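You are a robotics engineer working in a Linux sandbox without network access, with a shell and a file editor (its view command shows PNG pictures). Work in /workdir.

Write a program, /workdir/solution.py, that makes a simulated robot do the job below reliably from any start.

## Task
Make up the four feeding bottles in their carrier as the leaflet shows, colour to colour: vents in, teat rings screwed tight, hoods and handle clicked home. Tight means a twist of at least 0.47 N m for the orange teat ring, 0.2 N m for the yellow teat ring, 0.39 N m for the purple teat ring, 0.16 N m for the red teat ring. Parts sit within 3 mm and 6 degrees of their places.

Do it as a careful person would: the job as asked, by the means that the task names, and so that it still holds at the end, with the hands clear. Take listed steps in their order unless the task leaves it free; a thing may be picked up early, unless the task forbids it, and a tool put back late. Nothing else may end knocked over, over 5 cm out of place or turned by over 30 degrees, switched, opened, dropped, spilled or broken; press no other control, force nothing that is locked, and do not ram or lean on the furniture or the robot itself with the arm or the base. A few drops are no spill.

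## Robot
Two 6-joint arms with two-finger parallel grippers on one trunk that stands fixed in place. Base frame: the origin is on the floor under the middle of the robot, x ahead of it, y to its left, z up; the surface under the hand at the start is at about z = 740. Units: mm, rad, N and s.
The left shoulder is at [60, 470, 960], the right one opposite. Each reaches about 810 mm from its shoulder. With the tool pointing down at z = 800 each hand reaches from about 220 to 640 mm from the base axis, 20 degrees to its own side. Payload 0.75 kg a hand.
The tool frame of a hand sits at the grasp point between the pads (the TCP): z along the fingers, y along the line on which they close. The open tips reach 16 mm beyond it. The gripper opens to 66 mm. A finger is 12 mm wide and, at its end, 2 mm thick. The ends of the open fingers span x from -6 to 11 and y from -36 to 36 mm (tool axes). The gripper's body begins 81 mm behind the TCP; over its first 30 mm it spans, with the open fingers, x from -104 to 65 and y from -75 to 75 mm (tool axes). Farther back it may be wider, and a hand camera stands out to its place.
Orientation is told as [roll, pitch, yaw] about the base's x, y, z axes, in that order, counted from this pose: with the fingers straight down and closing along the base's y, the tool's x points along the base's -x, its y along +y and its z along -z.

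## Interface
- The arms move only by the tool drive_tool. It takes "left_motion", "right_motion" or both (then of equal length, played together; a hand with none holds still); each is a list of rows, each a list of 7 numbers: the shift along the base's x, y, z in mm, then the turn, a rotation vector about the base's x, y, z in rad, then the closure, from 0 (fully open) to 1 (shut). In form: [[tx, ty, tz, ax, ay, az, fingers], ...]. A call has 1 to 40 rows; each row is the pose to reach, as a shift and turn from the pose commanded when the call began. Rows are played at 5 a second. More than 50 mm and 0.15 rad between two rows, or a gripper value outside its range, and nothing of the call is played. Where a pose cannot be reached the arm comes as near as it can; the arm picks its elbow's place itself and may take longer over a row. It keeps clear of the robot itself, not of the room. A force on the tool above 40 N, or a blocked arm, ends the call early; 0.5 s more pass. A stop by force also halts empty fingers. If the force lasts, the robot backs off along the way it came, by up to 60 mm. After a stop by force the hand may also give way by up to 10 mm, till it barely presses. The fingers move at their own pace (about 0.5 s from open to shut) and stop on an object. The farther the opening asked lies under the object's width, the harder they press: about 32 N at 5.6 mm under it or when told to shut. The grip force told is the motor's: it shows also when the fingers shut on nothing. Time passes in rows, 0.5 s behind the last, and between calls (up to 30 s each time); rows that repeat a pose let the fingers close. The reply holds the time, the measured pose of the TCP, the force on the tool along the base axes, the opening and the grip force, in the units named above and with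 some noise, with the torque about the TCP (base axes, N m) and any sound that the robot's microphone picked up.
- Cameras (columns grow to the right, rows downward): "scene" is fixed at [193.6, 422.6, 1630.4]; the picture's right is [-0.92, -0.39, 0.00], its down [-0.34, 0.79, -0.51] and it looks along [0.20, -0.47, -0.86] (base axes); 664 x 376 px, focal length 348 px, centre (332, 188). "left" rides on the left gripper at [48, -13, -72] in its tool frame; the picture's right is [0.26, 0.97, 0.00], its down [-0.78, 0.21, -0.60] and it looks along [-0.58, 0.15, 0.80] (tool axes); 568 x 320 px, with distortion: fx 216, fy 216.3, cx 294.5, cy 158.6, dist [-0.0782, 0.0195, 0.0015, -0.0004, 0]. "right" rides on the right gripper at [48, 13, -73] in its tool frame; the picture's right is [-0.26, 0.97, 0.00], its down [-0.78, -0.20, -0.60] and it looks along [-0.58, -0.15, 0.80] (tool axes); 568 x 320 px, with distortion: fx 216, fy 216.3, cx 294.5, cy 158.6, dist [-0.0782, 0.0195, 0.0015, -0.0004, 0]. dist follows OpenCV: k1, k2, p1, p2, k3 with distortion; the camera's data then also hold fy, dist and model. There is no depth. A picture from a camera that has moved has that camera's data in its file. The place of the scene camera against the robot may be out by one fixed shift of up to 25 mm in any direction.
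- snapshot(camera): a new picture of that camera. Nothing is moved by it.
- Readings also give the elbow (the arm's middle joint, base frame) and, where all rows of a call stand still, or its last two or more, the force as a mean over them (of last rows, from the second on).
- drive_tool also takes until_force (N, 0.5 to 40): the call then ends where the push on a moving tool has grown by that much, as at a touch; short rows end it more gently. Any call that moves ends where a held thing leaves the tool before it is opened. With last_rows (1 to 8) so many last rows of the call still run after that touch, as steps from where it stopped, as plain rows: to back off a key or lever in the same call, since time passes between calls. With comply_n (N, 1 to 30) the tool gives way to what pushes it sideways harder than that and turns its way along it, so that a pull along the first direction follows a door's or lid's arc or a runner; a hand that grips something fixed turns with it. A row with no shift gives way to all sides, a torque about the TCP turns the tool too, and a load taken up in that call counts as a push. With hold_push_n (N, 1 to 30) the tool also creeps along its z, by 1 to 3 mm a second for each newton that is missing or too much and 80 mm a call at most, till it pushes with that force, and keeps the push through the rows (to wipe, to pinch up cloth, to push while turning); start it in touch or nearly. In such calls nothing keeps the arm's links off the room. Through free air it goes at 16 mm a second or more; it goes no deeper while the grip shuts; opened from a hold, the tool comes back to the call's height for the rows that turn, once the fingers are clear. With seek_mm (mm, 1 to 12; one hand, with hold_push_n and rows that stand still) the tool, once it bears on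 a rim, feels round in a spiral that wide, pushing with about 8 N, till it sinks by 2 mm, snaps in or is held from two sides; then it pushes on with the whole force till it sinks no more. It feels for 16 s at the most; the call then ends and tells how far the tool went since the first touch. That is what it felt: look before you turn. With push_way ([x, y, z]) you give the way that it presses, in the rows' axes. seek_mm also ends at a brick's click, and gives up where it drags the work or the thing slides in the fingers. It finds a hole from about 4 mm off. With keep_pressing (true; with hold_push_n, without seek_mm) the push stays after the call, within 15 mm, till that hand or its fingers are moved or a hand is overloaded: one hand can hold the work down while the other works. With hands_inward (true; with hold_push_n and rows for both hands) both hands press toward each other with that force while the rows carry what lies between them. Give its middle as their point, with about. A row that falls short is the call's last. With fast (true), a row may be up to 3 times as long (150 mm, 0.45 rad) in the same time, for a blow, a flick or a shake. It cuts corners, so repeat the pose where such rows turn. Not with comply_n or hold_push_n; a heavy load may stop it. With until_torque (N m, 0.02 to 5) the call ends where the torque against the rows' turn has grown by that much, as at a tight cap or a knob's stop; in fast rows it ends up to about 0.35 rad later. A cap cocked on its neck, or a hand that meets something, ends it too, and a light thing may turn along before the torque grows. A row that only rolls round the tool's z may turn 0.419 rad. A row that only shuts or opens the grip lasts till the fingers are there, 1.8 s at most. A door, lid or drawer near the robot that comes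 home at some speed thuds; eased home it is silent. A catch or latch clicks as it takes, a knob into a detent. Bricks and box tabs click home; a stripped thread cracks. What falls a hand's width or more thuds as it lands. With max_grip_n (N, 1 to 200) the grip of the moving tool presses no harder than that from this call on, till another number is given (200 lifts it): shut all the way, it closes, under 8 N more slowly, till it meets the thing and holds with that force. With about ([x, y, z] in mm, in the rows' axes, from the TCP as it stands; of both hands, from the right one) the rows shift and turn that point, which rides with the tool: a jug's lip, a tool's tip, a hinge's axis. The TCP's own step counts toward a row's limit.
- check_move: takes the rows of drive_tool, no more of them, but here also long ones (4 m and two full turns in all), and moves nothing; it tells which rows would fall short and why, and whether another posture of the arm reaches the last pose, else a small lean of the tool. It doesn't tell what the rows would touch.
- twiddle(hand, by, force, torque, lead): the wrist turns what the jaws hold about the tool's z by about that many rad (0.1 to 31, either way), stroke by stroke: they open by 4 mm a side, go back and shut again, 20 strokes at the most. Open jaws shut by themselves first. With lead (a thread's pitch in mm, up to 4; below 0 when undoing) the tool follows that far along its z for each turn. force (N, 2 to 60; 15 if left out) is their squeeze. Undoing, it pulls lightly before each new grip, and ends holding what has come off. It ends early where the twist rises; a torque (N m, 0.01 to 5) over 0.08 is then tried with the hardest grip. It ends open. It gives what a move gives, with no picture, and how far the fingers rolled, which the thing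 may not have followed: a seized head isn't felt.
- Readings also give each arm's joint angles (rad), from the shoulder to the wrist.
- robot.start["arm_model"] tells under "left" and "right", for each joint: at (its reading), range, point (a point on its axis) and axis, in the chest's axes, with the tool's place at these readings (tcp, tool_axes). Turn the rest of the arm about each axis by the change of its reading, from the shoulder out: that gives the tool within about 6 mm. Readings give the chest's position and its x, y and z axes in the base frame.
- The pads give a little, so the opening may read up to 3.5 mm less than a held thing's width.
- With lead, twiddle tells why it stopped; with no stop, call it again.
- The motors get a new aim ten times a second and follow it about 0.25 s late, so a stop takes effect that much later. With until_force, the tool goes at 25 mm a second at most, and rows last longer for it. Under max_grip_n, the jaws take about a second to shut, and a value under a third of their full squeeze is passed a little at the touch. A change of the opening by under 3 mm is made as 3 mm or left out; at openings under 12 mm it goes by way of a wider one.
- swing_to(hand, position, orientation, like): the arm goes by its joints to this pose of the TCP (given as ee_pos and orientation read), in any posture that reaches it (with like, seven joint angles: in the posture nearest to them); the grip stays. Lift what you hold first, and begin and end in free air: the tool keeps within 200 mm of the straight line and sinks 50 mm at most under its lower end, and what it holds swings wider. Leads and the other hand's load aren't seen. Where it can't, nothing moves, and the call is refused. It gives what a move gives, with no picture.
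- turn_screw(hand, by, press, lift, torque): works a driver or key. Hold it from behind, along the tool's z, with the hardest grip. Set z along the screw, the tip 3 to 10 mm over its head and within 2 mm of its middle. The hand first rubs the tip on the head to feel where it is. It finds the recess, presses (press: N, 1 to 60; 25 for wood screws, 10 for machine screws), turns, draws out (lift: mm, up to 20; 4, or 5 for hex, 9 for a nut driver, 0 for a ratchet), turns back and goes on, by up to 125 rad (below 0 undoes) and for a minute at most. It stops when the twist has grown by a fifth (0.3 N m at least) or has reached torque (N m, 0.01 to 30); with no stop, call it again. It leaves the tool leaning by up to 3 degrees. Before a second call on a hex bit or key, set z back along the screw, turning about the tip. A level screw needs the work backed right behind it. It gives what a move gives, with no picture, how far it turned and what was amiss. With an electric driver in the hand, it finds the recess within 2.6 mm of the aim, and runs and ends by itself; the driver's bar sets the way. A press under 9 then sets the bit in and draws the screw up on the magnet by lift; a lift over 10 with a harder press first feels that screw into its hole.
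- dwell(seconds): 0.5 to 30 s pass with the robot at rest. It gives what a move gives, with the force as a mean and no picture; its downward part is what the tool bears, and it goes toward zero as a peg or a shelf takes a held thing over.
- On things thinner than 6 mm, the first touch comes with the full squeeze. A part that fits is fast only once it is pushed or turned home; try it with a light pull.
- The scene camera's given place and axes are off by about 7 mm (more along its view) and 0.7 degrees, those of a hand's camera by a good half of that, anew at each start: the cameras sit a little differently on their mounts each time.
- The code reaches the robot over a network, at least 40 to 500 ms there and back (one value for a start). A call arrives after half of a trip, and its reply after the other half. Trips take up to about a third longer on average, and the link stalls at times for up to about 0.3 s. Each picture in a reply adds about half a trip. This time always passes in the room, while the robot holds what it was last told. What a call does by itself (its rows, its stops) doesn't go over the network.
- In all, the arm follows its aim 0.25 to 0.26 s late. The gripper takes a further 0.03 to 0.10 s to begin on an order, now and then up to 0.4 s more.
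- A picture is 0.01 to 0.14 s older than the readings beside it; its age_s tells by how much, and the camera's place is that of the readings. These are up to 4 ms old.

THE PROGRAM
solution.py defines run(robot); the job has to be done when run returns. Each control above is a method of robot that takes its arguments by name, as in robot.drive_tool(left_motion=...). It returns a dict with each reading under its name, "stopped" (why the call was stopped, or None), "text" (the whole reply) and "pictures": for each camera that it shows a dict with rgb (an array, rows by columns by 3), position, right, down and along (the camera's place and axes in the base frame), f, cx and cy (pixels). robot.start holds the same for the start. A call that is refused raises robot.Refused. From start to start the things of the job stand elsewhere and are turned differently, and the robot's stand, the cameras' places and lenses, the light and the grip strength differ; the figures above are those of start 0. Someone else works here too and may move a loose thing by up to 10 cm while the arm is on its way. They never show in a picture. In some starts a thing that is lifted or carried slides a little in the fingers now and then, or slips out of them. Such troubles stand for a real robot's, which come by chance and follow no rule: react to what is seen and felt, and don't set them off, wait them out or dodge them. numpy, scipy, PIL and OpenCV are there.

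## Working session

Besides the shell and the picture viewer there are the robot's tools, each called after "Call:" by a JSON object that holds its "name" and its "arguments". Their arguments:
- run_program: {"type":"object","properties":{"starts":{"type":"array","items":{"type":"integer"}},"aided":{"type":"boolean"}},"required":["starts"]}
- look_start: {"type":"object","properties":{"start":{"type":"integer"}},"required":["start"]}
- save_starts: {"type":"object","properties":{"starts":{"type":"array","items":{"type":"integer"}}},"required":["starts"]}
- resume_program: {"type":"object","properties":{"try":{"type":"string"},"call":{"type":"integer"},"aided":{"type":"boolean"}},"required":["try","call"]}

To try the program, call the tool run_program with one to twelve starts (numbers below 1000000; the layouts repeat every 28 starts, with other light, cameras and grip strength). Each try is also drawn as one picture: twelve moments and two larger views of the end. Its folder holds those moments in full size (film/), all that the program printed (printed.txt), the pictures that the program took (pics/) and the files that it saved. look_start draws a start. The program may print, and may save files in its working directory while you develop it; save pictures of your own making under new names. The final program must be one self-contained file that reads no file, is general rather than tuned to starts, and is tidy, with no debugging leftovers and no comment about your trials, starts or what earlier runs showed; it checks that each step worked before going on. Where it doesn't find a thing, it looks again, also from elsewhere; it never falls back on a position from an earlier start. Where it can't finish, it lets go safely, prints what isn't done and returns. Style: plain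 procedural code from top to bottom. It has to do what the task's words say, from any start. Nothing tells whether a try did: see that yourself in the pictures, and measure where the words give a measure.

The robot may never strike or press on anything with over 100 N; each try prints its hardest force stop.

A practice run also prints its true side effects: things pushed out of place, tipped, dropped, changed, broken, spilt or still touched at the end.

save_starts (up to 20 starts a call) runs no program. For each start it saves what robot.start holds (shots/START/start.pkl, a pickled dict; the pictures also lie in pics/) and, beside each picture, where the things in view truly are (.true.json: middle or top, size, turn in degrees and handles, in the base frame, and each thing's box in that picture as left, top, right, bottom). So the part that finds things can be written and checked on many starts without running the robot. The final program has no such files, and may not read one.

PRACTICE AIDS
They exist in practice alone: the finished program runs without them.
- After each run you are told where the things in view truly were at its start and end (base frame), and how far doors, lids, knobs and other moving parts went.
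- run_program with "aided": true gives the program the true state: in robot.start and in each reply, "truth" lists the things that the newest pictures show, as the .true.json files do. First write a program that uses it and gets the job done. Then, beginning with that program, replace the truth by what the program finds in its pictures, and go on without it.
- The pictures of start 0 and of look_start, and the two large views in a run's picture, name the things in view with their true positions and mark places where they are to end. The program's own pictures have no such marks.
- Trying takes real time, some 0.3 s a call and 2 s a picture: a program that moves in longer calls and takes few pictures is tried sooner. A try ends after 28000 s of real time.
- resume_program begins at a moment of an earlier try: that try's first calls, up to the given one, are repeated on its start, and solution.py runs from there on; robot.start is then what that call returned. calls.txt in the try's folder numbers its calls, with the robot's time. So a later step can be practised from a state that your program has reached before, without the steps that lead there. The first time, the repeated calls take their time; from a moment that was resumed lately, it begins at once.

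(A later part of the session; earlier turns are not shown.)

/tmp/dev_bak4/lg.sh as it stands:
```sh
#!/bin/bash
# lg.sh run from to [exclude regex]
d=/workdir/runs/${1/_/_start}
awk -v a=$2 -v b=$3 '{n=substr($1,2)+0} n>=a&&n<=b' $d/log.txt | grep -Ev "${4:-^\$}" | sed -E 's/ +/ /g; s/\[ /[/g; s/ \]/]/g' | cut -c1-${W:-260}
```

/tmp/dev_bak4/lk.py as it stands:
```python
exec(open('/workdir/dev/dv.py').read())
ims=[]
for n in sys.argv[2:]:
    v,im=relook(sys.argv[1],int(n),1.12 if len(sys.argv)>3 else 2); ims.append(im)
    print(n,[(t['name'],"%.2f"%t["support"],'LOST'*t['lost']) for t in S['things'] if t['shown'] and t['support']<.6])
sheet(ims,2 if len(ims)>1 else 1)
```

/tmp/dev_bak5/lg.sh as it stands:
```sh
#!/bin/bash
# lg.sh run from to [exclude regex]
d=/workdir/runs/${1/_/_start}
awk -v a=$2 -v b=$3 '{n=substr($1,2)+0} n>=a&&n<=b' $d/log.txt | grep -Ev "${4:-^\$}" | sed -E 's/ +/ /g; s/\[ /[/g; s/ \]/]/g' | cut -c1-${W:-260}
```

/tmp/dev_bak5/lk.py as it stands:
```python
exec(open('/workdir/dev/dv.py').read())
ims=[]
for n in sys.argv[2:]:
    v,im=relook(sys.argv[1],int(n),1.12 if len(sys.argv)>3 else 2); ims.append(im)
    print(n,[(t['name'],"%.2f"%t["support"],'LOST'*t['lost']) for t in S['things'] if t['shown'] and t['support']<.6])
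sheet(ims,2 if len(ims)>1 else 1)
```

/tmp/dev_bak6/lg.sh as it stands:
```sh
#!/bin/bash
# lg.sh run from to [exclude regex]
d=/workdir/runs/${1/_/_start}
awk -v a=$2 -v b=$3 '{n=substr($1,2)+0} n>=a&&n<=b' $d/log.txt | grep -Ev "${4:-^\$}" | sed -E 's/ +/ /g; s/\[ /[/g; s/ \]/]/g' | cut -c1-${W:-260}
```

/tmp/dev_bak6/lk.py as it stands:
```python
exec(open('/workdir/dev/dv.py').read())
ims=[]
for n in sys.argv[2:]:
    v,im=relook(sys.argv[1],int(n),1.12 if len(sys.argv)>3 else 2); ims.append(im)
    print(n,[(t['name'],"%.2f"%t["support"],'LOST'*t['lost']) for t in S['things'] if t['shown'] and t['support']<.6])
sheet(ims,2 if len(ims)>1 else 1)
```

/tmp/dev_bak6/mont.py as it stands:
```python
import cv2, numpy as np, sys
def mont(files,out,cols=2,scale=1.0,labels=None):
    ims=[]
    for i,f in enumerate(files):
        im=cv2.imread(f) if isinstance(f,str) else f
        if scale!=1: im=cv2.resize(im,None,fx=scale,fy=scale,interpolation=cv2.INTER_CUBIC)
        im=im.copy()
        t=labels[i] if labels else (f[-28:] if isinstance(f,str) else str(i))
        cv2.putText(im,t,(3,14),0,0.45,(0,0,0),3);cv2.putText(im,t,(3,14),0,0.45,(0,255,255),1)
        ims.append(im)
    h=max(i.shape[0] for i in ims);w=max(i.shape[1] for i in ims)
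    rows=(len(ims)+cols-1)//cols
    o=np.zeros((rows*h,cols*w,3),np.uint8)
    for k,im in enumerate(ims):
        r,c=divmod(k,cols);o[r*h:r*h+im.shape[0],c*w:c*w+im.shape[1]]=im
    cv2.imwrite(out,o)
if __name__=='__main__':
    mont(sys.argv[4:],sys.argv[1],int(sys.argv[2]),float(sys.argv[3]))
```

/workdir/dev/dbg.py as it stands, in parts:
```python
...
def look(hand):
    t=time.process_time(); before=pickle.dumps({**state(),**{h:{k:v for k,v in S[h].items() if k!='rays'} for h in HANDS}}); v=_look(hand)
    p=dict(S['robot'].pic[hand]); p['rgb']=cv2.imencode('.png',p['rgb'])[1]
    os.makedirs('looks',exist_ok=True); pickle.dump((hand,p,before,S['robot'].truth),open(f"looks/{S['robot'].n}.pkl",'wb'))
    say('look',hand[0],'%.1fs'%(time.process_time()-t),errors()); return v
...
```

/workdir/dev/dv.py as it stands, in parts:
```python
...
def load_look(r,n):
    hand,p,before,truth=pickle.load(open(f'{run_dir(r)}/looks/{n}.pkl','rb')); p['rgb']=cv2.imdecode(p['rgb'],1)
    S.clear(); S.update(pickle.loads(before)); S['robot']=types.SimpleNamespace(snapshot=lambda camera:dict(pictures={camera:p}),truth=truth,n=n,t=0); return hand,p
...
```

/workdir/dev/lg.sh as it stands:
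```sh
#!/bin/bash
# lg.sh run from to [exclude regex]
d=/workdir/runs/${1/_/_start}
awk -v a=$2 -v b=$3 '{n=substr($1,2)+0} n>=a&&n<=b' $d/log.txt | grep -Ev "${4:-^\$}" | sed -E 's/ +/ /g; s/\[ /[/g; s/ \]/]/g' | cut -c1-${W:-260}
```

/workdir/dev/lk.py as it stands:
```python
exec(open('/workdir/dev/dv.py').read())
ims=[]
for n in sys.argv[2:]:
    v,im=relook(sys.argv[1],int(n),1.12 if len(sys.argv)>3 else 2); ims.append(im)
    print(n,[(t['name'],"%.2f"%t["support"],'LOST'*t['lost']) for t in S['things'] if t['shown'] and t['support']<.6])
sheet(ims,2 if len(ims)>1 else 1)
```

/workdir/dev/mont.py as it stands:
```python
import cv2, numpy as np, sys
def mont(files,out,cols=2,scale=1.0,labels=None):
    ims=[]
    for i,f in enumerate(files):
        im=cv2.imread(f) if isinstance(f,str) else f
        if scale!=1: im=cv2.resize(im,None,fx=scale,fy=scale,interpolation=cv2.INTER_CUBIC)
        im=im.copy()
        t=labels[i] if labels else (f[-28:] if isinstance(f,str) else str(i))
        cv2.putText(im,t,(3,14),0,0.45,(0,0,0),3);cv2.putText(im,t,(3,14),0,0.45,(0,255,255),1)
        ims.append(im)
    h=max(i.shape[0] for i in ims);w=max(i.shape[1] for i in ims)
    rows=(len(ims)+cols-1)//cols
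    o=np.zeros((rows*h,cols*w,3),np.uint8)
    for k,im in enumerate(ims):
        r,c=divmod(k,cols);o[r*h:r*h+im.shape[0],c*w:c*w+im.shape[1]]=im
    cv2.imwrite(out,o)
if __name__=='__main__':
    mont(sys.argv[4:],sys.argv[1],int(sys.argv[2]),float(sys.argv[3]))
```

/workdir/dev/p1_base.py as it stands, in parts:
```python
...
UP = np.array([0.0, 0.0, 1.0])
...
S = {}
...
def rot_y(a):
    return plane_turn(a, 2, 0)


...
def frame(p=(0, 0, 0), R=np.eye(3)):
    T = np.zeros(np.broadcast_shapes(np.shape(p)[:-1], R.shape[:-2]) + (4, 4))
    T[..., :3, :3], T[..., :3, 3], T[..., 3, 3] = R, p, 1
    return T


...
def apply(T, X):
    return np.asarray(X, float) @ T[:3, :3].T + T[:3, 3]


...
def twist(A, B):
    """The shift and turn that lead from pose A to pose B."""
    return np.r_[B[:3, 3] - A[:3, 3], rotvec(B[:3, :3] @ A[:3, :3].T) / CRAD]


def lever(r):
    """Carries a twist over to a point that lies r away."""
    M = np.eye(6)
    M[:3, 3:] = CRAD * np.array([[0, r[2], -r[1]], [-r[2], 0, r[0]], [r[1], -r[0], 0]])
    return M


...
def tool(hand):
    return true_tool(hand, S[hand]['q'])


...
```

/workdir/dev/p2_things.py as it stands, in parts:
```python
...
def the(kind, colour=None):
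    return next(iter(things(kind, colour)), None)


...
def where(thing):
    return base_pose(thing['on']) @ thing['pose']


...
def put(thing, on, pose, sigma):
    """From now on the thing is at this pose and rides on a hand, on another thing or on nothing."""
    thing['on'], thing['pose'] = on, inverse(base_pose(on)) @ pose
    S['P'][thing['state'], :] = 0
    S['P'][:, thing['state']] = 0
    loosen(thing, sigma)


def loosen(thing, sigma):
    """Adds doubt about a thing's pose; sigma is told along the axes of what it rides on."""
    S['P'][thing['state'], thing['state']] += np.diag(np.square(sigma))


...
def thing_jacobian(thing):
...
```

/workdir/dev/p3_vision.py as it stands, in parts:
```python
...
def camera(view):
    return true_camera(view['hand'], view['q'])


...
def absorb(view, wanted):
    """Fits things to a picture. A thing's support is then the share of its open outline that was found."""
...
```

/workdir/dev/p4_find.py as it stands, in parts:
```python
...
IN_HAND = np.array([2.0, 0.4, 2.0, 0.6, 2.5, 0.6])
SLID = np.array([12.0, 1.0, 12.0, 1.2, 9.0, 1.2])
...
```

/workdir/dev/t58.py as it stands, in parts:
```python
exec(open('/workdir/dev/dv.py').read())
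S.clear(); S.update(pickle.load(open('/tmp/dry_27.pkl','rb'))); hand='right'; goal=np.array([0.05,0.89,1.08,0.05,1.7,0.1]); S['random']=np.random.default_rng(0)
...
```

```bash
cd /workdir; W=200 dev/lg.sh 029_0 395 480 'hardest|twist|turn \[|viewpoint' | cut -c1-170; echo; W=200 dev/lg.sh 029_0 860 925 'hardest|twist|turn \[|viewpoint'
```

```text
[395 584] lower 4 [2. -1.7 -0.7] [-1.5 3.9 4.7] True
[396 585] lower -0 [1.5 -1.8 3.7] [-1.3 1.6 8.] True
[397 586] settle [-1.5 1.8 -3.7] -> [-1.6 1.9 -3.6 1.4 1. -0.3] 1
[400 590] look l 0.3s ok5 pR1
[400 590] grip h106 tilt 30 flip 0
[400 590] pick right purple bottle 7 23
[402 595] look r 0.2s ok7 
[405 599] settle [-1.9 1.2 -0.3] -> [0. 0.8 1.6 0.3 -0.2 -0.] 2
[406 599] look r 0.3s ok5 
[409 603] settle [-2.2 0.9 -0.4] -> [0.2 1.3 2.1 0.7 -0. -0.7] 2
[410 605] shut r 47.5 32.2
[412 606] look r 0.3s ok6 pB*8(0,0,1|0)
[412 606] place right carrier [-45. -45. 6.] False
[414 612] look r 0.2s ok4 pB*8(-1,0,1|1)
[415 612] look l 0.2s ok5 pB*0(-1,0,1|1) V0
[417 618] !! swing
[419 620] look l 0.4s ok14 pB*8(0,-1,1|0)
[423 626] lower 21 [-0. -0.3 1.] [0.7 0.7 2.] True
[424 627] lower -0 [-0.4 -0.5 1.3] [-1.9 -1.2 3.7] True
[424 627] settle [0.4 0.5 -1.3] -> [0.4 0.5 -1.3 0. -0.1 -0.] 0
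[426 630] confirm purple bottle [-45. -45. 6.] right
[427 630] look r 0.3s ok5 
[428 630] look l 0.6s ok13 pH!0(-2,1,0|0)
[428 630] seen at [0.1 0.3 0.8] [0.3 -0.2]
[428 630] put_down left
[428 630] put_down right
[428 630] screw_ring orange ring
[428 630] hold_out orange bottle orange ring
[428 630] grip h106 tilt 10 flip 0
[428 630] pick right orange bottle 3 26
[430 638] look r 0.4s ok8 pH!0(-2,1,0|0)
[433 643] settle [-1.9 1.1 1.5] -> [-2.1 -1.7 -6.7 -1.1 1. 0.3] 2
[434 643] look r 0.3s ok8 pH!0(-2,1,0|0)
[437 647] settle [0.4 2.4 -2.2] -> [-1.1 -0.4 -0.9 -0. 0.2 -0.4] 2
[438 649] shut r 35.2 32.2
[440 651] look r 0.5s ok7 pH!0(-3,1,0|0) oB*8(-1,0,1|0)
[440 651] place right None [339.1 -164.4 740.]
[442 654] look r 0.5s ok13 oB*8(1,-1,-1|0)
[444 657] settle [0.1 3.8 -0.3] -> [-1.4 -0. -0.3 0.4 -0.1 -0.4] 2
[445 659] lower 4 [0.2 -0.5 0.5] [0.8 0.1 0.8] True
[446 660] lower -0 [-0.7 -1.1 0.2] [1.1 0.7 4.1] True
[446 660] settle [0.7 1.1 -0.2] -> [0.7 1.1 -0.2 0.9 -0.4 0.4] 0
[449 663] look r 0.3s ok13 
[449 663] grip h74 tilt 88 flip 0
[449 663] pick left orange bottle 0 2
[451 670] !! swing
[453 675] look l 0.2s ok5 V0
[456 678] look l 0.2s ok1 V0
[458 682] shut l 49.5 31.7
[460 683] look l 0.2s ok2 oB*5(0,-1,0|1) V0
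[460 683] grip h7 tilt 0 flip 0
[460 683] pick right orange ring 0 9
[462 687] look r 0.2s ok7 oB*0(0,1,-2|1)
[465 691] settle [-3. 1.9 -0.8] -> [-0.4 1.3 -0.5 0.3 -0. -0.6] 2
[466 691] look r 0.2s ok7 oB*0(0,1,-1|1)
[470 697] shut r 47.2 31.5
[472 698] look r 0.2s ok7 oR*9(0,1,0|1) oB*0(-1,1,-1|1)
[473 702] start_thread orange bottle orange ring
[473 702] land_ring orange bottle orange ring
[475 707] look r 0.3s ok11 oR*9(-1,-1,1|-1) oB*0(-3,2,0|-3) V8(-1,1,0|-3)
[476 707] look l 0.3s ok4 oR*7(-2,-1,1|-1) oB*7(-1,-1,0|0) V0
[478 710] look l 0.3s ok3 oR*5(-1,-1,2|0) pR3 oB*8(-1,-1,0|0) V0
[479 710] look r 0.3s ok7 rH3 oR*8(-1,-1,1|0) pH4 oB*9(-1,-1,0|0)

[860 1322] look l 0.4s ok11 pH7(-2,0,1|0) pR5(-3,0,0|0)
[860 1322] seen at [-0.4 0.2 -0.] [-1.1 -0.4]
[860 1322] put_down left
[860 1322] put_down right
[860 1322] click_handle handle
[860 1322] grip h187 tilt 40 flip 1
[860 1322] pick right handle 8 54
[862 1330] look r 0.3s ok4 oR4 pH0(-2,0,2|0) pR4(-3,0,0|0) pB5(-3,0,0|0)
[865 1334] settle [-0.6 2.2 1.1] -> [-0.6 -1.8 0.4 -0.4 0.1 -0.2] 2
[866 1334] look r 0.2s ok3 pB6(-3,0,0|0)
[868 1338] shut r 14.8 31.9
[870 1339] look r 0.2s ok4 pB7(-3,0,0|0)
[870 1339] place right carrier [0. 0. 8.] True
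[873 1351] look r 0.2s ok4 Ha*4
[874 1351] look l 0.8s ok12 pH8(-2,0,2|0) pR4(-3,0,0|0) Ha*2 pB6(-3,0,0|0)
[876 1354] look l 0.4s ok10 pR1(-3,0,0|0)
[880 1358] look r 0.2s ok3 Ha*3
[881 1358] look l 0.4s ok10 pR0(-3,0,0|0)
[885 1364] lower 19 [0.4 1.7 0.8] [0.3 0.2 2.2] True
[886 1366] lower 3 [0.8 1.1 4.2] [2.1 0.8 2.2] True
[887 1367] settle [-0.8 -1.1 -4.2] -> [1.2 -1.6 3.1 0.3 -0.4 -0.5] 1
[888 1368] shut r 14.8 32.2
[889 1370] lean -10 [-1.4 1.2 -1.2] [-2.2 0.1 6.7] True
[890 1372] lean -18 [-1.3 0.1 -1.3] [-3.8 -2.1 14.7] True
[891 1373] lean -24 [-0.9 -2.1 -1.7] [-3. -1.2 22.7] True
[892 1375] lean -28 [0.1 -5.3 -2.7] [1.9 0.6 25.3] True
[895 1380] confirm handle [0. 0. 8.] right
[896 1380] look r 0.2s ok10 Ha0
[897 1380] look l 0.3s ok9 pR4(-3,-1,0|0) Ha0
[899 1386] look r 0.2s ok7 pR2(-2,-1,0|0) Ha0 pB0(-2,-1,0|0)
[901 1391] look r 0.3s ok10 Ha0 pB1(-2,-1,0|0)
[903 1396] look r 0.2s ok7 pR4(-2,-1,0|0) Ha0 pB4(-2,-1,0|0)
[903 1396] seen at [0. 0. -0.] [0. 0.]
[903 1396] confirm FAILED
[903 1396] search fn [513.4 -44.3 747.2]
[903 1396] put_down left
[903 1396] put_down right
[905 1399] look r 0.7s ok11 pR3(-2,-1,0|0) Ha!0 pB0(-2,-1,0|0)
[907 1404] look r 0.8s ok11 rH0 pR3(-2,-1,0|0) pB3(-2,-1,0|0)
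[909 1407] look r 0.2s ok6 pR3(-2,-1,1|0) pB4
[911 1413] look r 0.7s ok9 pR4(-2,-1,1|0) pB3(-2,-1,0|0)
[913 1419] look r 0.3s ok7 oR2 pR2(-2,-1,1|0) Ha3 oB0
[913 1419] grip h158 tilt 55 flip 0
[913 1419] pick right handle 21 0
[915 1422] look r 0.5s ok2 pB3
[916 1424] pick FAILED
[918 1425] look r 0.2s ok5 oR4 pH0 pR2(-2,-1,1|0) oB2
[920 1427] look r 0.3s ok4 oR4 pH1 pR2(-2,-1,1|0) pB4 oB1
[920 1427] grip h158 tilt 55 flip 1
[920 1427] pick right handle 22 71
[922 1435] !! swing
[924 1438] look r 1.0s ok6 Ha!0 C0
[925 1440] pick FAILED
[925 1440] search fn [496.9 20.1 762.5]
[925 1440] put_down left
[925 1440] put_down right
[925 1440] rest right
```

View /workdir/runs/029_start0/film.png

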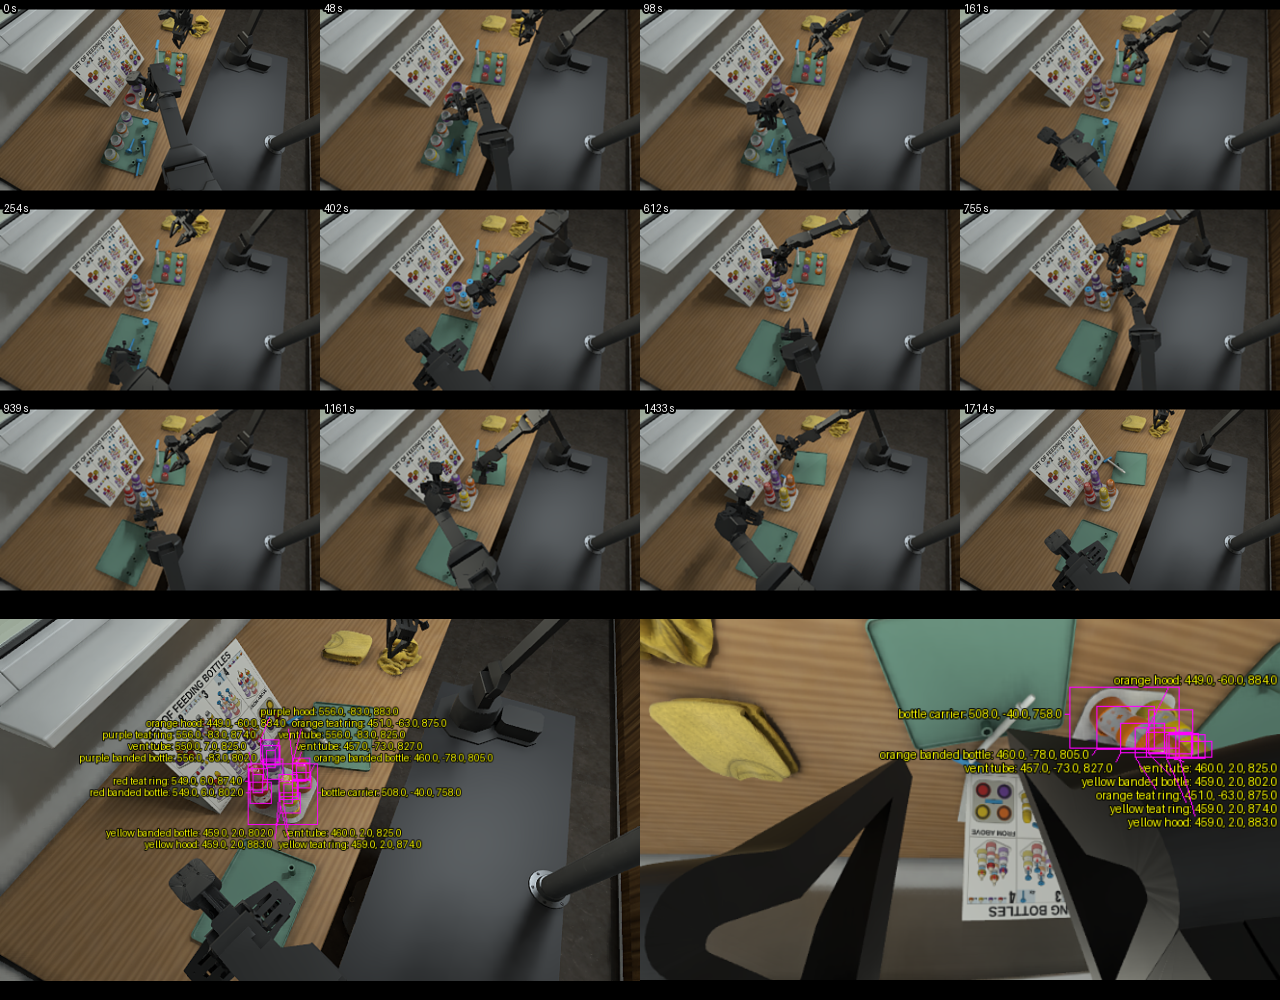

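```bash
cd /workdir/dev; python3 lk.py 029_0 870 873 881 896 897 899 | cut -c1-200
```

```text
870 [('orange bottle', '0.55', '')]
873 [('handle', '0.40', '')]
881 []
896 [('handle', '0.00', '')]
897 [('handle', '0.00', '')]
899 [('purple ring', '0.21', ''), ('yellow ring', '0.58', ''), ('handle', '0.00', ''), ('purple bottle', '0.04', '')]
```

View /workdir/v/a.png

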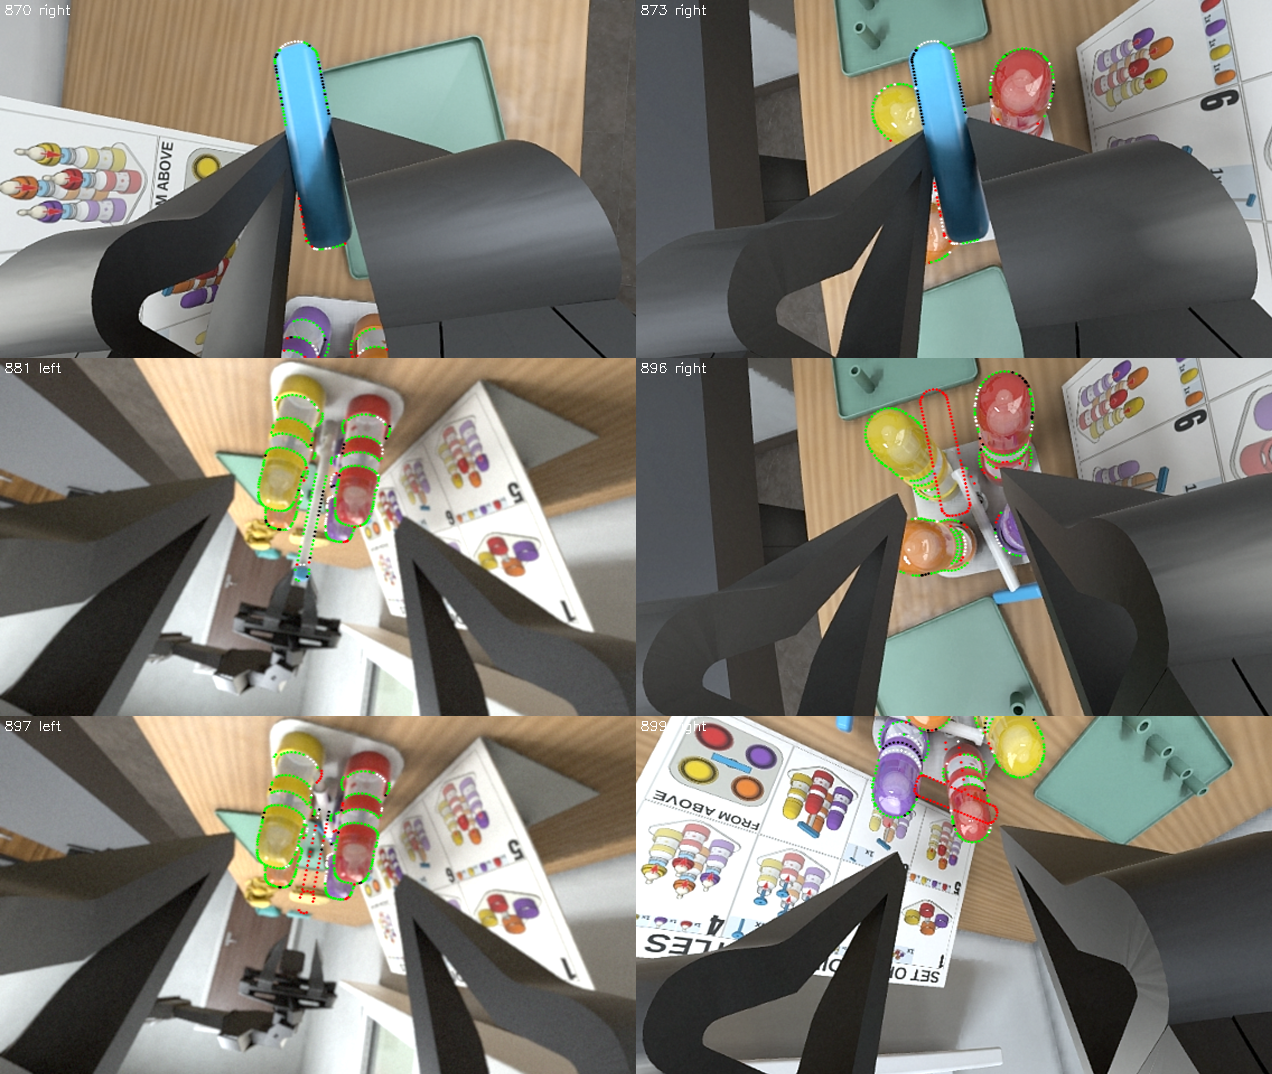

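```bash
cd /workdir/dev; cat > t59.py <<'E'
exec(open('/workdir/dev/dv.py').read())
ims=[]
for n in (870,873,874,876,880,881):
    hand,p=load_look('029_0',n); v=look(hand); t=the('handle'); T0=where(t); st=pickle.dumps({k:x for k,x in S.items() if k!='robot'})
    J=thing_jacobian(t)-lever(T0[:3,3]-where(the('carrier'))[:3,3])@thing_jacobian(the('carrier'))
    print(n,hand,'sup %.2f'%t['support'],t['shown'],'sigma',np.sqrt(np.diag(J@S['P']@J.T))[:3],'y axis',tool('right')[:3,1],'cam',camera(v)[:3,3])
    for turn,sig in ((0,2*IN_HAND),(0,SLID),(.15,SLID),(-.15,SLID)):
        S.update(pickle.loads(st)); t=the('handle')
        put(t,'right',tool('right')@frame(R=rot_y(turn))@t['pose'],np.zeros(6)); loosen(t,sig); absorb(v,[t]); print('   ',turn,'%.2f'%t['support'],twist(T0,where(t)),'bar',apply(where(t),187*UP)-apply(T0,187*UP))
E
python3 t59.py
```

```text
870 right sup 0.64 True sigma [0.77 1.12 0.84] y axis [-0.96 -0.27  0.01] cam [ 497.44 -292.47 1062.18]
    0 0.71 [ 0.25 -0.87  0.01 -0.38 -0.09  0.  ] bar [ 0.07 -0.15  0.03]
    0 0.69 [  3.42 -11.99  -1.19  -6.65  -1.74  -1.24] bar [ 0.18  0.42 -1.21]
    0.15 0.82 [ 11.22 -39.56   0.74 -22.36  -6.4   -3.16] bar [-0.2   2.11 -2.87]
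    -0.15 0.60 [-10.52  37.21  11.66  20.94   4.98   2.72] bar [-0.64 -1.29  6.05]
873 right sup 0.40 True sigma [0.59 1.68 0.58] y axis [ 1.    0.04 -0.  ] cam [ 533.95  -68.01 1057.17]
    0 0.45 [-0.07  2.49 -0.05  1.29  0.12  1.54] bar [ 0.14  0.08 -0.04]
    0 0.52 [-1.71 40.17  1.29 22.53  0.95 -2.52] bar [-0.43 -1.66 -3.05]
    0.15 0.74 [-2.08 50.22  3.9  28.45  1.35 -3.43] bar [-0.44 -2.38 -3.15]
    -0.15 0.65 [0.12 3.06 4.65 3.88 0.53 1.88] bar [ 1.16 -4.19  4.58]
874 left sup 0.22 True sigma [0.6  1.71 0.65] y axis [ 1.    0.04 -0.  ] cam [ 364.97  173.79 1041.16]
    0 0.55 [ 0.76 20.62  1.52 11.14 -0.27  0.77] bar [ 0.32 -0.19  0.57]
    0 0.68 [-0.69 26.99  1.74 14.5   0.16  0.39] bar [-0.36 -0.06  0.04]
    0.15 0.66 [-1.2  28.31  1.75 15.22  0.28  0.26] bar [-0.64 -0.06 -0.13]
    -0.15 0.31 [  1.2  -39.5   11.76 -19.27  -0.43  -0.53] bar [ 0.5  -3.72  7.94]
876 left sup 0.82 True sigma [0.45 1.58 0.51] y axis [1.   0.04 0.  ] cam [492.04 261.42 994.34]
    0 0.82 [-0.36  2.54  2.06  0.68  0.04  0.31] bar [-0.28  1.27  2.06]
    0 0.84 [-1.26 18.11  0.93  7.8   0.39  0.4 ] bar [-0.51  3.53  0.47]
    0.15 0.87 [-2.   31.96  1.02 11.57  0.51 -0.01] bar [-1.05 10.37 -0.06]
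    -0.15 0.78 [-0.37  2.29  1.54  2.66  0.2   0.16] bar [ 0.01 -2.69  1.51]
880 right sup 0.31 True sigma [0.46 1.5  0.45] y axis [1.   0.03 0.01] cam [ 531.16  -65.21 1054.74]
    0 0.42 [-0.06  2.5  -0.08  1.33  0.1   1.24] bar [ 0.15  0.   -0.11]
    0 0.58 [-1.4  36.63  0.96 20.58  0.83 -2.57] bar [-0.38 -1.55 -3.14]
    0.15 0.68 [-1.79 47.58  3.72 27.03  1.25 -3.59] bar [-0.41 -2.32 -3.27]
    -0.15 0.61 [0.19 0.69 4.53 2.57 0.52 1.79] bar [ 1.22 -4.12  4.45]
881 left sup 0.78 True sigma [0.39 1.41 0.43] y axis [1.   0.03 0.01] cam [492.55 261.26 994.62]
    0 0.85 [-0.11  3.16  1.56  3.08  0.32 -0.12] bar [ 0.48 -2.6   1.42]
    0 0.87 [-0.59 15.21  2.3   4.03  0.19 -0.16] bar [-0.25  7.67  2.09]
    0.15 0.88 [-1.34 29.01  1.09 10.9   0.51  0.31] bar [-0.35  8.67 -0.19]
    -0.15 0.80 [  0.65  -6.02  12.07 -16.29  -1.03   0.27] bar [-1.3  24.32  9.84]
```

```bash
cd /workdir/dev; for d in ../runs/029_*; do echo -n "$(basename $d): "; awk '/pick (left|right) handle/{f=1} f&&/look/{n=substr($1,2); s=""; for(i=1;i<=NF;i++) if($i~/^Ha/) s=$i; printf "%s%s%s ",n,$4,s; c++} c>11{exit}' $d/log.txt; echo; done
```

```text
029_start0: 862r 866r 870r 873rHa*4 874lHa*2 876l 880rHa*3 881l 896rHa0 897lHa0 899rHa0 901rHa0 
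029_start1: 792r 796r 802r 805r 806l 810r 811l 824r 825l 
029_start10: 941r 945r 951rHa*4 954rHa*2 955l 963r 964l 967l 971l 977l 980l 981r 
029_start11: 760r 762r 766r 769r 770l 776r 777l 791r 792l 
029_start12: 806r 810r 816r 820r 821l 835r 836l 
029_start17: 897r 901r 907rHa*0 912rHa*0 913l 917rHa*1 918l 924rHa*1 925l 939rHa0 940l 
029_start2: 839r 843r 849r 853r 854l 868r 869l 
029_start27: 872r 875r 879r 882r 883l 889r 890l 894r 895l 909r 910l 
```

```bash
cd /workdir/dev; wc -l p*.py; cat p1_base.py p2_things.py
```

```text
   209 p1_base.py
   186 p2_things.py
   396 p3_vision.py
   200 p4_find.py
   249 p5_plan.py
   198 p6_motion.py
   108 p7_survey.py
   338 p8_carry.py
   254 p9_ring.py
   114 p9_z.py
  2252 total
"""Make up four feeding bottles in their carrier: bottles, vents, teat rings, hoods, handle.

The hand cameras fit the known shapes of the parts; one filter holds the poses of all parts together with the
errors of both arms. Lengths are in mm; in six-vectors (shift, turn) the turn is in hundredths of a radian.
"""
import os
os.environ["OPENBLAS_NUM_THREADS"] = "1"
from itertools import product
import cv2
import numpy as np
from scipy.ndimage import map_coordinates
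from scipy.sparse.csgraph import dijkstra
from scipy.spatial.transform import Rotation

HANDS = ('left', 'right')
OTHER = {'left': 'right', 'right': 'left'}
JOINTS = [0, 1, 3, 4, 5, 6]
CRAD = 0.01
TABLE, TRAY = 740.0, 744.0
OPEN = 66.0
UP = np.array([0.0, 0.0, 1.0])
DOWN_TOOL = np.diag([-1.0, 1.0, -1.0])

S = {}


# ---------------------------------------------------------------- poses

def rot(v):
    return cv2.Rodrigues(np.array(v, float))[0]


def rotvec(R):
    return Rotation.from_matrix(R).as_rotvec()


def plane_turn(a, i, j):
    R = np.zeros(np.shape(a) + (3, 3))
    R[..., i, i] = R[..., j, j] = np.cos(a)
    R[..., j, i] = np.sin(a)
    R[..., i, j] = -R[..., j, i]
    R[..., 3 - i - j, 3 - i - j] = 1
    return R


def rot_y(a):
    return plane_turn(a, 2, 0)


def rot_z(a):
    return plane_turn(a, 0, 1)


def frame(p=(0, 0, 0), R=np.eye(3)):
    T = np.zeros(np.broadcast_shapes(np.shape(p)[:-1], R.shape[:-2]) + (4, 4))
    T[..., :3, :3], T[..., :3, 3], T[..., 3, 3] = R, p, 1
    return T


def inverse(T):
    return frame(-T[:3, 3] @ T[:3, :3], T[:3, :3].T)


def apply(T, X):
    return np.asarray(X, float) @ T[:3, :3].T + T[:3, 3]


def nudged(T, d):
    return frame(T[:3, 3] + d[:3], rot(d[3:] * CRAD) @ T[:3, :3])


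def shifted(T, d):
    return frame(T[..., :3, 3] + d, T[..., :3, :3])


def twist(A, B):
    """The shift and turn that lead from pose A to pose B."""
    return np.r_[B[:3, 3] - A[:3, 3], rotvec(B[:3, :3] @ A[:3, :3].T) / CRAD]


def lever(r):
    """Carries a twist over to a point that lies r away."""
    M = np.eye(6)
    M[:3, 3:] = CRAD * np.array([[0, r[2], -r[1]], [-r[2], 0, r[0]], [r[1], -r[0], 0]])
    return M


def norm(v):
    return float(np.linalg.norm(v))


def unit(v):
    return np.asarray(v, float) / (norm(v) + 1e-12)


def heading(a):
    return np.array([np.cos(a), np.sin(a), 0.0])


def wrap(a):
    return (a + np.pi) % (2 * np.pi) - np.pi


def angle(a, b):
    return float(np.arccos(np.clip(unit(a) @ unit(b), -1, 1)))


def swing(a, b):
    """The smallest rotation that turns direction a into b."""
    axis = np.cross(a, b)
    return rot(unit(axis if norm(axis) > 1e-9 else np.cross(a, [0.6, 0.8, 0])) * angle(a, b))


def ramp(x, a, b):
    return np.clip((x - a) / (b - a), 0, 1)


# ---------------------------------------------------------------- arms

# Errors of an arm: joint zeros, its foot, the camera's mount, and what is left over near the present posture.
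ARM_SIGMA = np.array([2, 2, 3, 6, 4, 6, 5, 5, 5, 1, 1, 0.5, 3.5, 3, 4.5, 0.4, 0.4, 0.4, 0.6, 0.6, 0.6, 0.25, 0.25, 0.25])
ARM_STATE = {'left': slice(0, 24), 'right': slice(24, 48)}


def read_pose(reply, hand):
    return frame(reply[hand + '_ee_pos'], Rotation.from_euler('xyz', reply[hand + '_orientation']).as_matrix() @ DOWN_TOOL)


def picture_pose(picture):
    u, _, vt = np.linalg.svd(np.array([picture['right'], picture['down'], picture['along']], float).T)
    return frame(picture['position'], u @ vt)


def make_arm(start, hand):
    model = start['arm_model'][hand]
    point, at = np.array(model['point']), model['at']
    upper = point[3] - point[1]
    return dict(shoulder=point[1] + start['chest position'], sign=np.sign(model['axis'][0][2]),
                upper=norm(upper), fore=norm(point[5] - point[3]), tool=norm(model['tcp'] - point[5]),
                bend=angle(upper, UP) * np.sign(np.cross(UP, upper) @ model['axis'][1]) - at[1],
                limits=np.array(model['range'])[JOINTS], error=np.zeros(24), looked=None, closure=0.0, lag=np.zeros(6), mounted=0)


def links(hand, q):
    """The elbow, the wrist and the tool's axes at joint angles q."""
    arm = S[hand]
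    q = np.moveaxis(q, -1, 0)
    turn = rot_z(arm['sign'] * q[0])
    forearm = turn @ rot_y(q[1] + q[2])
    elbow = arm['shoulder'] + arm['upper'] * (turn @ rot_y(q[1] + arm['bend']))[..., 2]
    R = forearm @ rot_z(arm['sign'] * q[3]) @ rot_y(q[4]) @ rot_z(arm['sign'] * q[5])
    return elbow, elbow + arm['fore'] * forearm[..., 2], R


def forward(hand, q):
    """The tool's pose that the robot reads at joint angles q."""
    _, wrist, R = links(hand, q)
    return frame(wrist + S[hand]['tool'] * R[..., 2], R)


def backward(hand, T, side):
    """The joint angles for a pose as it is read, the wrist bent to the side that this sign tells; stretched if too far."""
    arm = S[hand]
    x, y, z = np.moveaxis(T[..., :3, 3] - arm['tool'] * T[..., :3, 2] - arm['shoulder'], -1, 0)
    u, f = arm['upper'], arm['fore']
    azimuth = np.arctan2(y, x)
    elbow = np.arccos(np.clip((x * x + y * y + z * z - u * u - f * f) / (2 * u * f), -1, 1))
    a = np.arctan2(np.hypot(x, y), z) - np.arctan2(f * np.sin(elbow), u + f * np.cos(elbow))
    M = rot_y(-a - elbow) @ rot_z(-azimuth) @ T[..., :3, :3]
    side = np.copysign(1, side)
    return np.stack([arm['sign'] * azimuth, a - arm['bend'], elbow + arm['bend'],
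                     arm['sign'] * np.arctan2(side * M[..., 1, 2], side * M[..., 0, 2]),
                     side * np.arccos(np.clip(M[..., 2, 2], -1, 1)),
                     arm['sign'] * np.arctan2(side * M[..., 2, 1], -side * M[..., 2, 0])], -1)


def foot_error(hand, error):
    shoulder = frame(S[hand]['shoulder'])
    return nudged(shoulder, error[6:12]) @ inverse(shoulder)


def true_tool(hand, q, error=None):
    error = S[hand]['error'] if error is None else error
    return foot_error(hand, error) @ forward(hand, q + error[:6] * CRAD) @ nudged(np.eye(4), error[18:])


def true_camera(hand, q, error=None):
    error = S[hand]['error'] if error is None else error
    return true_tool(hand, q, error) @ nudged(S[hand]['mount'], error[12:18])


def joints_for(hand, T, side):
    """The joint readings at which the tool truly has pose T."""
    error = S[hand]['error']
    plain = inverse(foot_error(hand, error)) @ T @ inverse(nudged(np.eye(4), error[18:]))
    return backward(hand, plain, side) - error[:6] * CRAD


def tool(hand):
    return true_tool(hand, S[hand]['q'])


def take_readings(reply):
    S['reply'] = reply
    for hand in HANDS:
        S[hand]['q'] = backward(hand, read_pose(reply, hand), reply[hand + '_joint angles'][JOINTS[4]])
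        S[hand]['opening'] = reply[hand + '_opening']
    return reply


# ---------------------------------------------------------------- the things

COLOURS = ('red', 'orange', 'yellow', 'purple')
SHADES = COLOURS + ('blue', 'white', 'green', 'clear')
SOCKETS = {'yellow': (45, 45), 'orange': (-45, 45), 'purple': (-45, -45), 'red': (45, -45)}
ROW = (-99, -33, 33, 99)
ROWS = {'bottle': 50.5, 'ring': -62.0, 'hood': 22.0}
VENT_SEAT = frame((0, 0, 41.5))
RING_SEAT = frame((0, 0, 99))
HOOD_SEAT = frame((0, 0, 14))
HANDLE_SEAT = frame((0, 0, 8), rot_z(np.pi / 2))
PEGS = {'left': [(-55, y) for y in ROW], 'right': [(82, 0)]}


def piece(profile, shades, sharp=None, place=None):
    """A body of revolution: (radius, height) corners, a shade for each side, and the corners that give clean edges."""
    profile = np.array(profile, float)
    shades = [shades] * (len(profile) - 1) if isinstance(shades, str) else shades
    return dict(profile=profile, shades=np.array([SHADES.index(s) for s in shades]),
                sharp=range(len(profile)) if sharp is None else sharp, place=np.eye(4) if place is None else place)


def shape(kind, colour):
    if kind == 'socket':
        return [piece([(29.5, 5), (29.7, 30), (31.4, 36), (27.3, 36), (25.8, 30), (25.6, 5)], colour, [2, 3])]
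    if kind == 'carrier':
        sockets = [dict(shape('socket', c)[0], place=frame((*xy, 0))) for c, xy in SOCKETS.items()]
        return sockets + [piece([(10, 4), (10, 36), (5.5, 36), (5.5, 10)], 'white', [])]
    if kind == 'bottle':
        return [piece([(0, 0), (25, 0), (25, 60.5), (24.6, 82.2), (18, 97), (18, 112), (0, 112)],
                      ['clear', 'clear', colour, 'clear', 'clear', 'clear'], [2, 3])]
    if kind == 'vent':
        return [piece([(0, 0), (4.6, 0), (4.65, 58.5), (13.45, 63.6), (13.5, 70.6), (17.45, 70.6), (17.7, 74.5), (0, 74.5)], 'blue')]
    if kind == 'ring':
        return [piece([(0, 0), (24.15, 0), (23.8, 12.2), (20.8, 12.4), (20.6, 18.4), (19.9, 19.2), (15, 21.5)], colour, [1, 2, 4, 5]),
                piece([(16, 20), (15, 32), (7, 41), (7, 54), (0, 57)], 'clear', [])]
    if kind == 'hood':
        return [piece([(0, 0), (22.95, 0), (22.8, 20), (22.4, 25.6), (19.6, 38.4), (17.7, 42.7), (14.2, 46), (7.8, 47.7), (0, 48.1)], colour)]
    if kind == 'tray':
        return [piece([(8.5, 0), (8.5, 36), (0, 36)], 'green', [], frame((*xy, 0))) for xy in PEGS[colour]]
    return [piece([(0, -36), (6, -36), (8, -33), (8, 33), (6, 36), (0, 36)], 'blue', place=frame((0, 0, 187), swing(UP, (0, 1, 0)))),
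            piece([(0, 0), (5, 0), (5, 36), (10, 36), (10, 41), (7.2, 46), (7.2, 180)], 'white', [5, 6])]


def cylinder(r, a, b):
    """A row of: middle, axis, radius, half length, rounding."""
    a, b = (np.array(p if np.ndim(p) else (0, 0, p), float) for p in (a, b))
    return np.r_[(a + b) / 2, unit(b - a), r, norm(b - a) / 2, 0]


def bulk(kind, colour):
    """The room that a thing takes up."""
    if kind == 'carrier':
        parts = [(31.5, (*xy, 0), (*xy, 36)) for xy in SOCKETS.values()] + [(10, 0, 36), (105, 0, 5)]
    elif kind == 'tray':
        corners = [(108, 138, 6), (-108, 138, 6), (-108, -138, 6), (108, -138, 6)]
        parts = [(9, (*xy, 0), (*xy, 36)) for xy in PEGS[colour]] + [(4, corners[k - 1], corners[k]) for k in range(4)]
    else:
        parts = {'bottle': [(25, 0, 85), (22.5, 85, 92), (19.5, 92, 112)], 'vent': [(5, 0, 60), (14, 60, 71), (18, 71, 74.5)],
                 'ring': [(23.8, 0, 14), (21, 14, 22), (16, 22, 36), (8, 36, 57)], 'hood': [(23, 0, 30), (21, 30, 42), (16, 42, 48)],
                 'handle': [(7.5, 0, 181), (10, 36, 42), (8.5, (0, -36, 187), (0, 36, 187))]}[kind]
    return np.array([cylinder(*part) for part in parts])


def standing(xy, yaw=0.0):
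    """How unsure the pose of a thing that stands on something is."""
    return np.array([xy, xy, 0.3, 0.3, 0.3, yaw])


def add_thing(kind, colour, pose, sigma):
    n = len(S['P'])
    free = [k for k in range(48, n + 1, 6) if all(t['state'].start != k for t in S['things'])][0]
    S['P'] = np.pad(S['P'], (0, 6 * (free == n)))
    thing = dict(kind=kind, colour=colour, state=slice(free, free + 6), pieces=shape(kind, colour), bulk=bulk(kind, colour),
                 name=colour + ' ' + kind if colour else kind, support=0.0, shown=False, lost=False, home=False, misses=0,
                 turned=0.0, resisted=False)
    S['things'].append(thing)
    put(thing, None, pose, sigma)
    return thing


def drop_thing(thing):
    S['things'] = [t for t in S['things'] if t is not thing]


def things(kind, colour=None):
    return [t for t in S['things'] if t['kind'] == kind and colour in (None, t['colour'])]


def the(kind, colour=None):
    return next(iter(things(kind, colour)), None)


def among(thing, some):
    return any(thing is t for t in some)


def riders(on):
    return [t for t in S['things'] if t['on'] is on or (on in HANDS and t['on'] == on)]


def family(thing):
    return [thing] + [t for rider in riders(thing) for t in family(rider)]


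def part_on(thing, kind):
    return next((t for t in riders(thing) if t['kind'] == kind), None)


def root_of(thing):
    return root_of(thing['on']) if isinstance(thing['on'], dict) else thing


def held_by(hand):
    return next(iter(riders(hand)), None)


def base_pose(on):
    return np.eye(4) if on is None else tool(on) if on in HANDS else where(on)


def where(thing):
    return base_pose(thing['on']) @ thing['pose']


def floor_under(X):
    """The height of the table or the tray under points."""
    on_tray = [(np.abs(apply(inverse(where(tray)), X)[..., :2]) < (112, 142)).all(-1) for tray in things('tray')]
    return np.where(np.any(on_tray, 0), TRAY, TABLE) if on_tray else TRAY


def put(thing, on, pose, sigma):
    """From now on the thing is at this pose and rides on a hand, on another thing or on nothing."""
    thing['on'], thing['pose'] = on, inverse(base_pose(on)) @ pose
    S['P'][thing['state'], :] = 0
    S['P'][:, thing['state']] = 0
    loosen(thing, sigma)


def loosen(thing, sigma):
    """Adds doubt about a thing's pose; sigma is told along the axes of what it rides on."""
    S['P'][thing['state'], thing['state']] += np.diag(np.square(sigma))


def lose(thing):
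    """A thing that has fallen is kept out of sight, far under its last place, till it is found again."""
    for part in riders(thing) if part_on(thing, 'ring') is None else ():
        lose(part)
    put(thing, None, frame((*where(thing)[:2, 3], 0)), standing(30))
    thing.update(lost=True, home=False, turned=0.0, resisted=False)


def arm_jacobian(pose_of, hand, q):
    error = S[hand]['error']
    T = pose_of(hand, q, error)
    J = np.zeros((6, len(S['P'])))
    for k, step in enumerate(np.eye(24) * 1e-3):
        D = pose_of(hand, q, error + step)
        W = D[:3, :3] @ T[:3, :3].T
        J[:, ARM_STATE[hand].start + k] = np.r_[D[:3, 3] - T[:3, 3], np.array([W[2, 1], W[0, 2], W[1, 0]]) / CRAD] / 1e-3
    return J


def thing_jacobian(thing):
    on = thing['on']
    base = base_pose(on)
    if on is None:
        J = np.zeros((6, len(S['P'])))
    else:
        J = arm_jacobian(true_tool, on, S[on]['q']) if on in HANDS else thing_jacobian(on)
        J = lever(base[:3, :3] @ thing['pose'][:3, 3]) @ J
    J[:, thing['state']] = np.kron(np.eye(2), base[:3, :3])
    return J


def save_state():
    return {h: S[h]['error'].copy() for h in HANDS}, [t['pose'] for t in S['things']]


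def set_state(saved, change):
    for hand in HANDS:
        S[hand]['error'] = saved[0][hand] + change[ARM_STATE[hand]]
    for thing, pose in zip(S['things'], saved[1]):
        thing['pose'] = nudged(pose, change[thing['state']])
```

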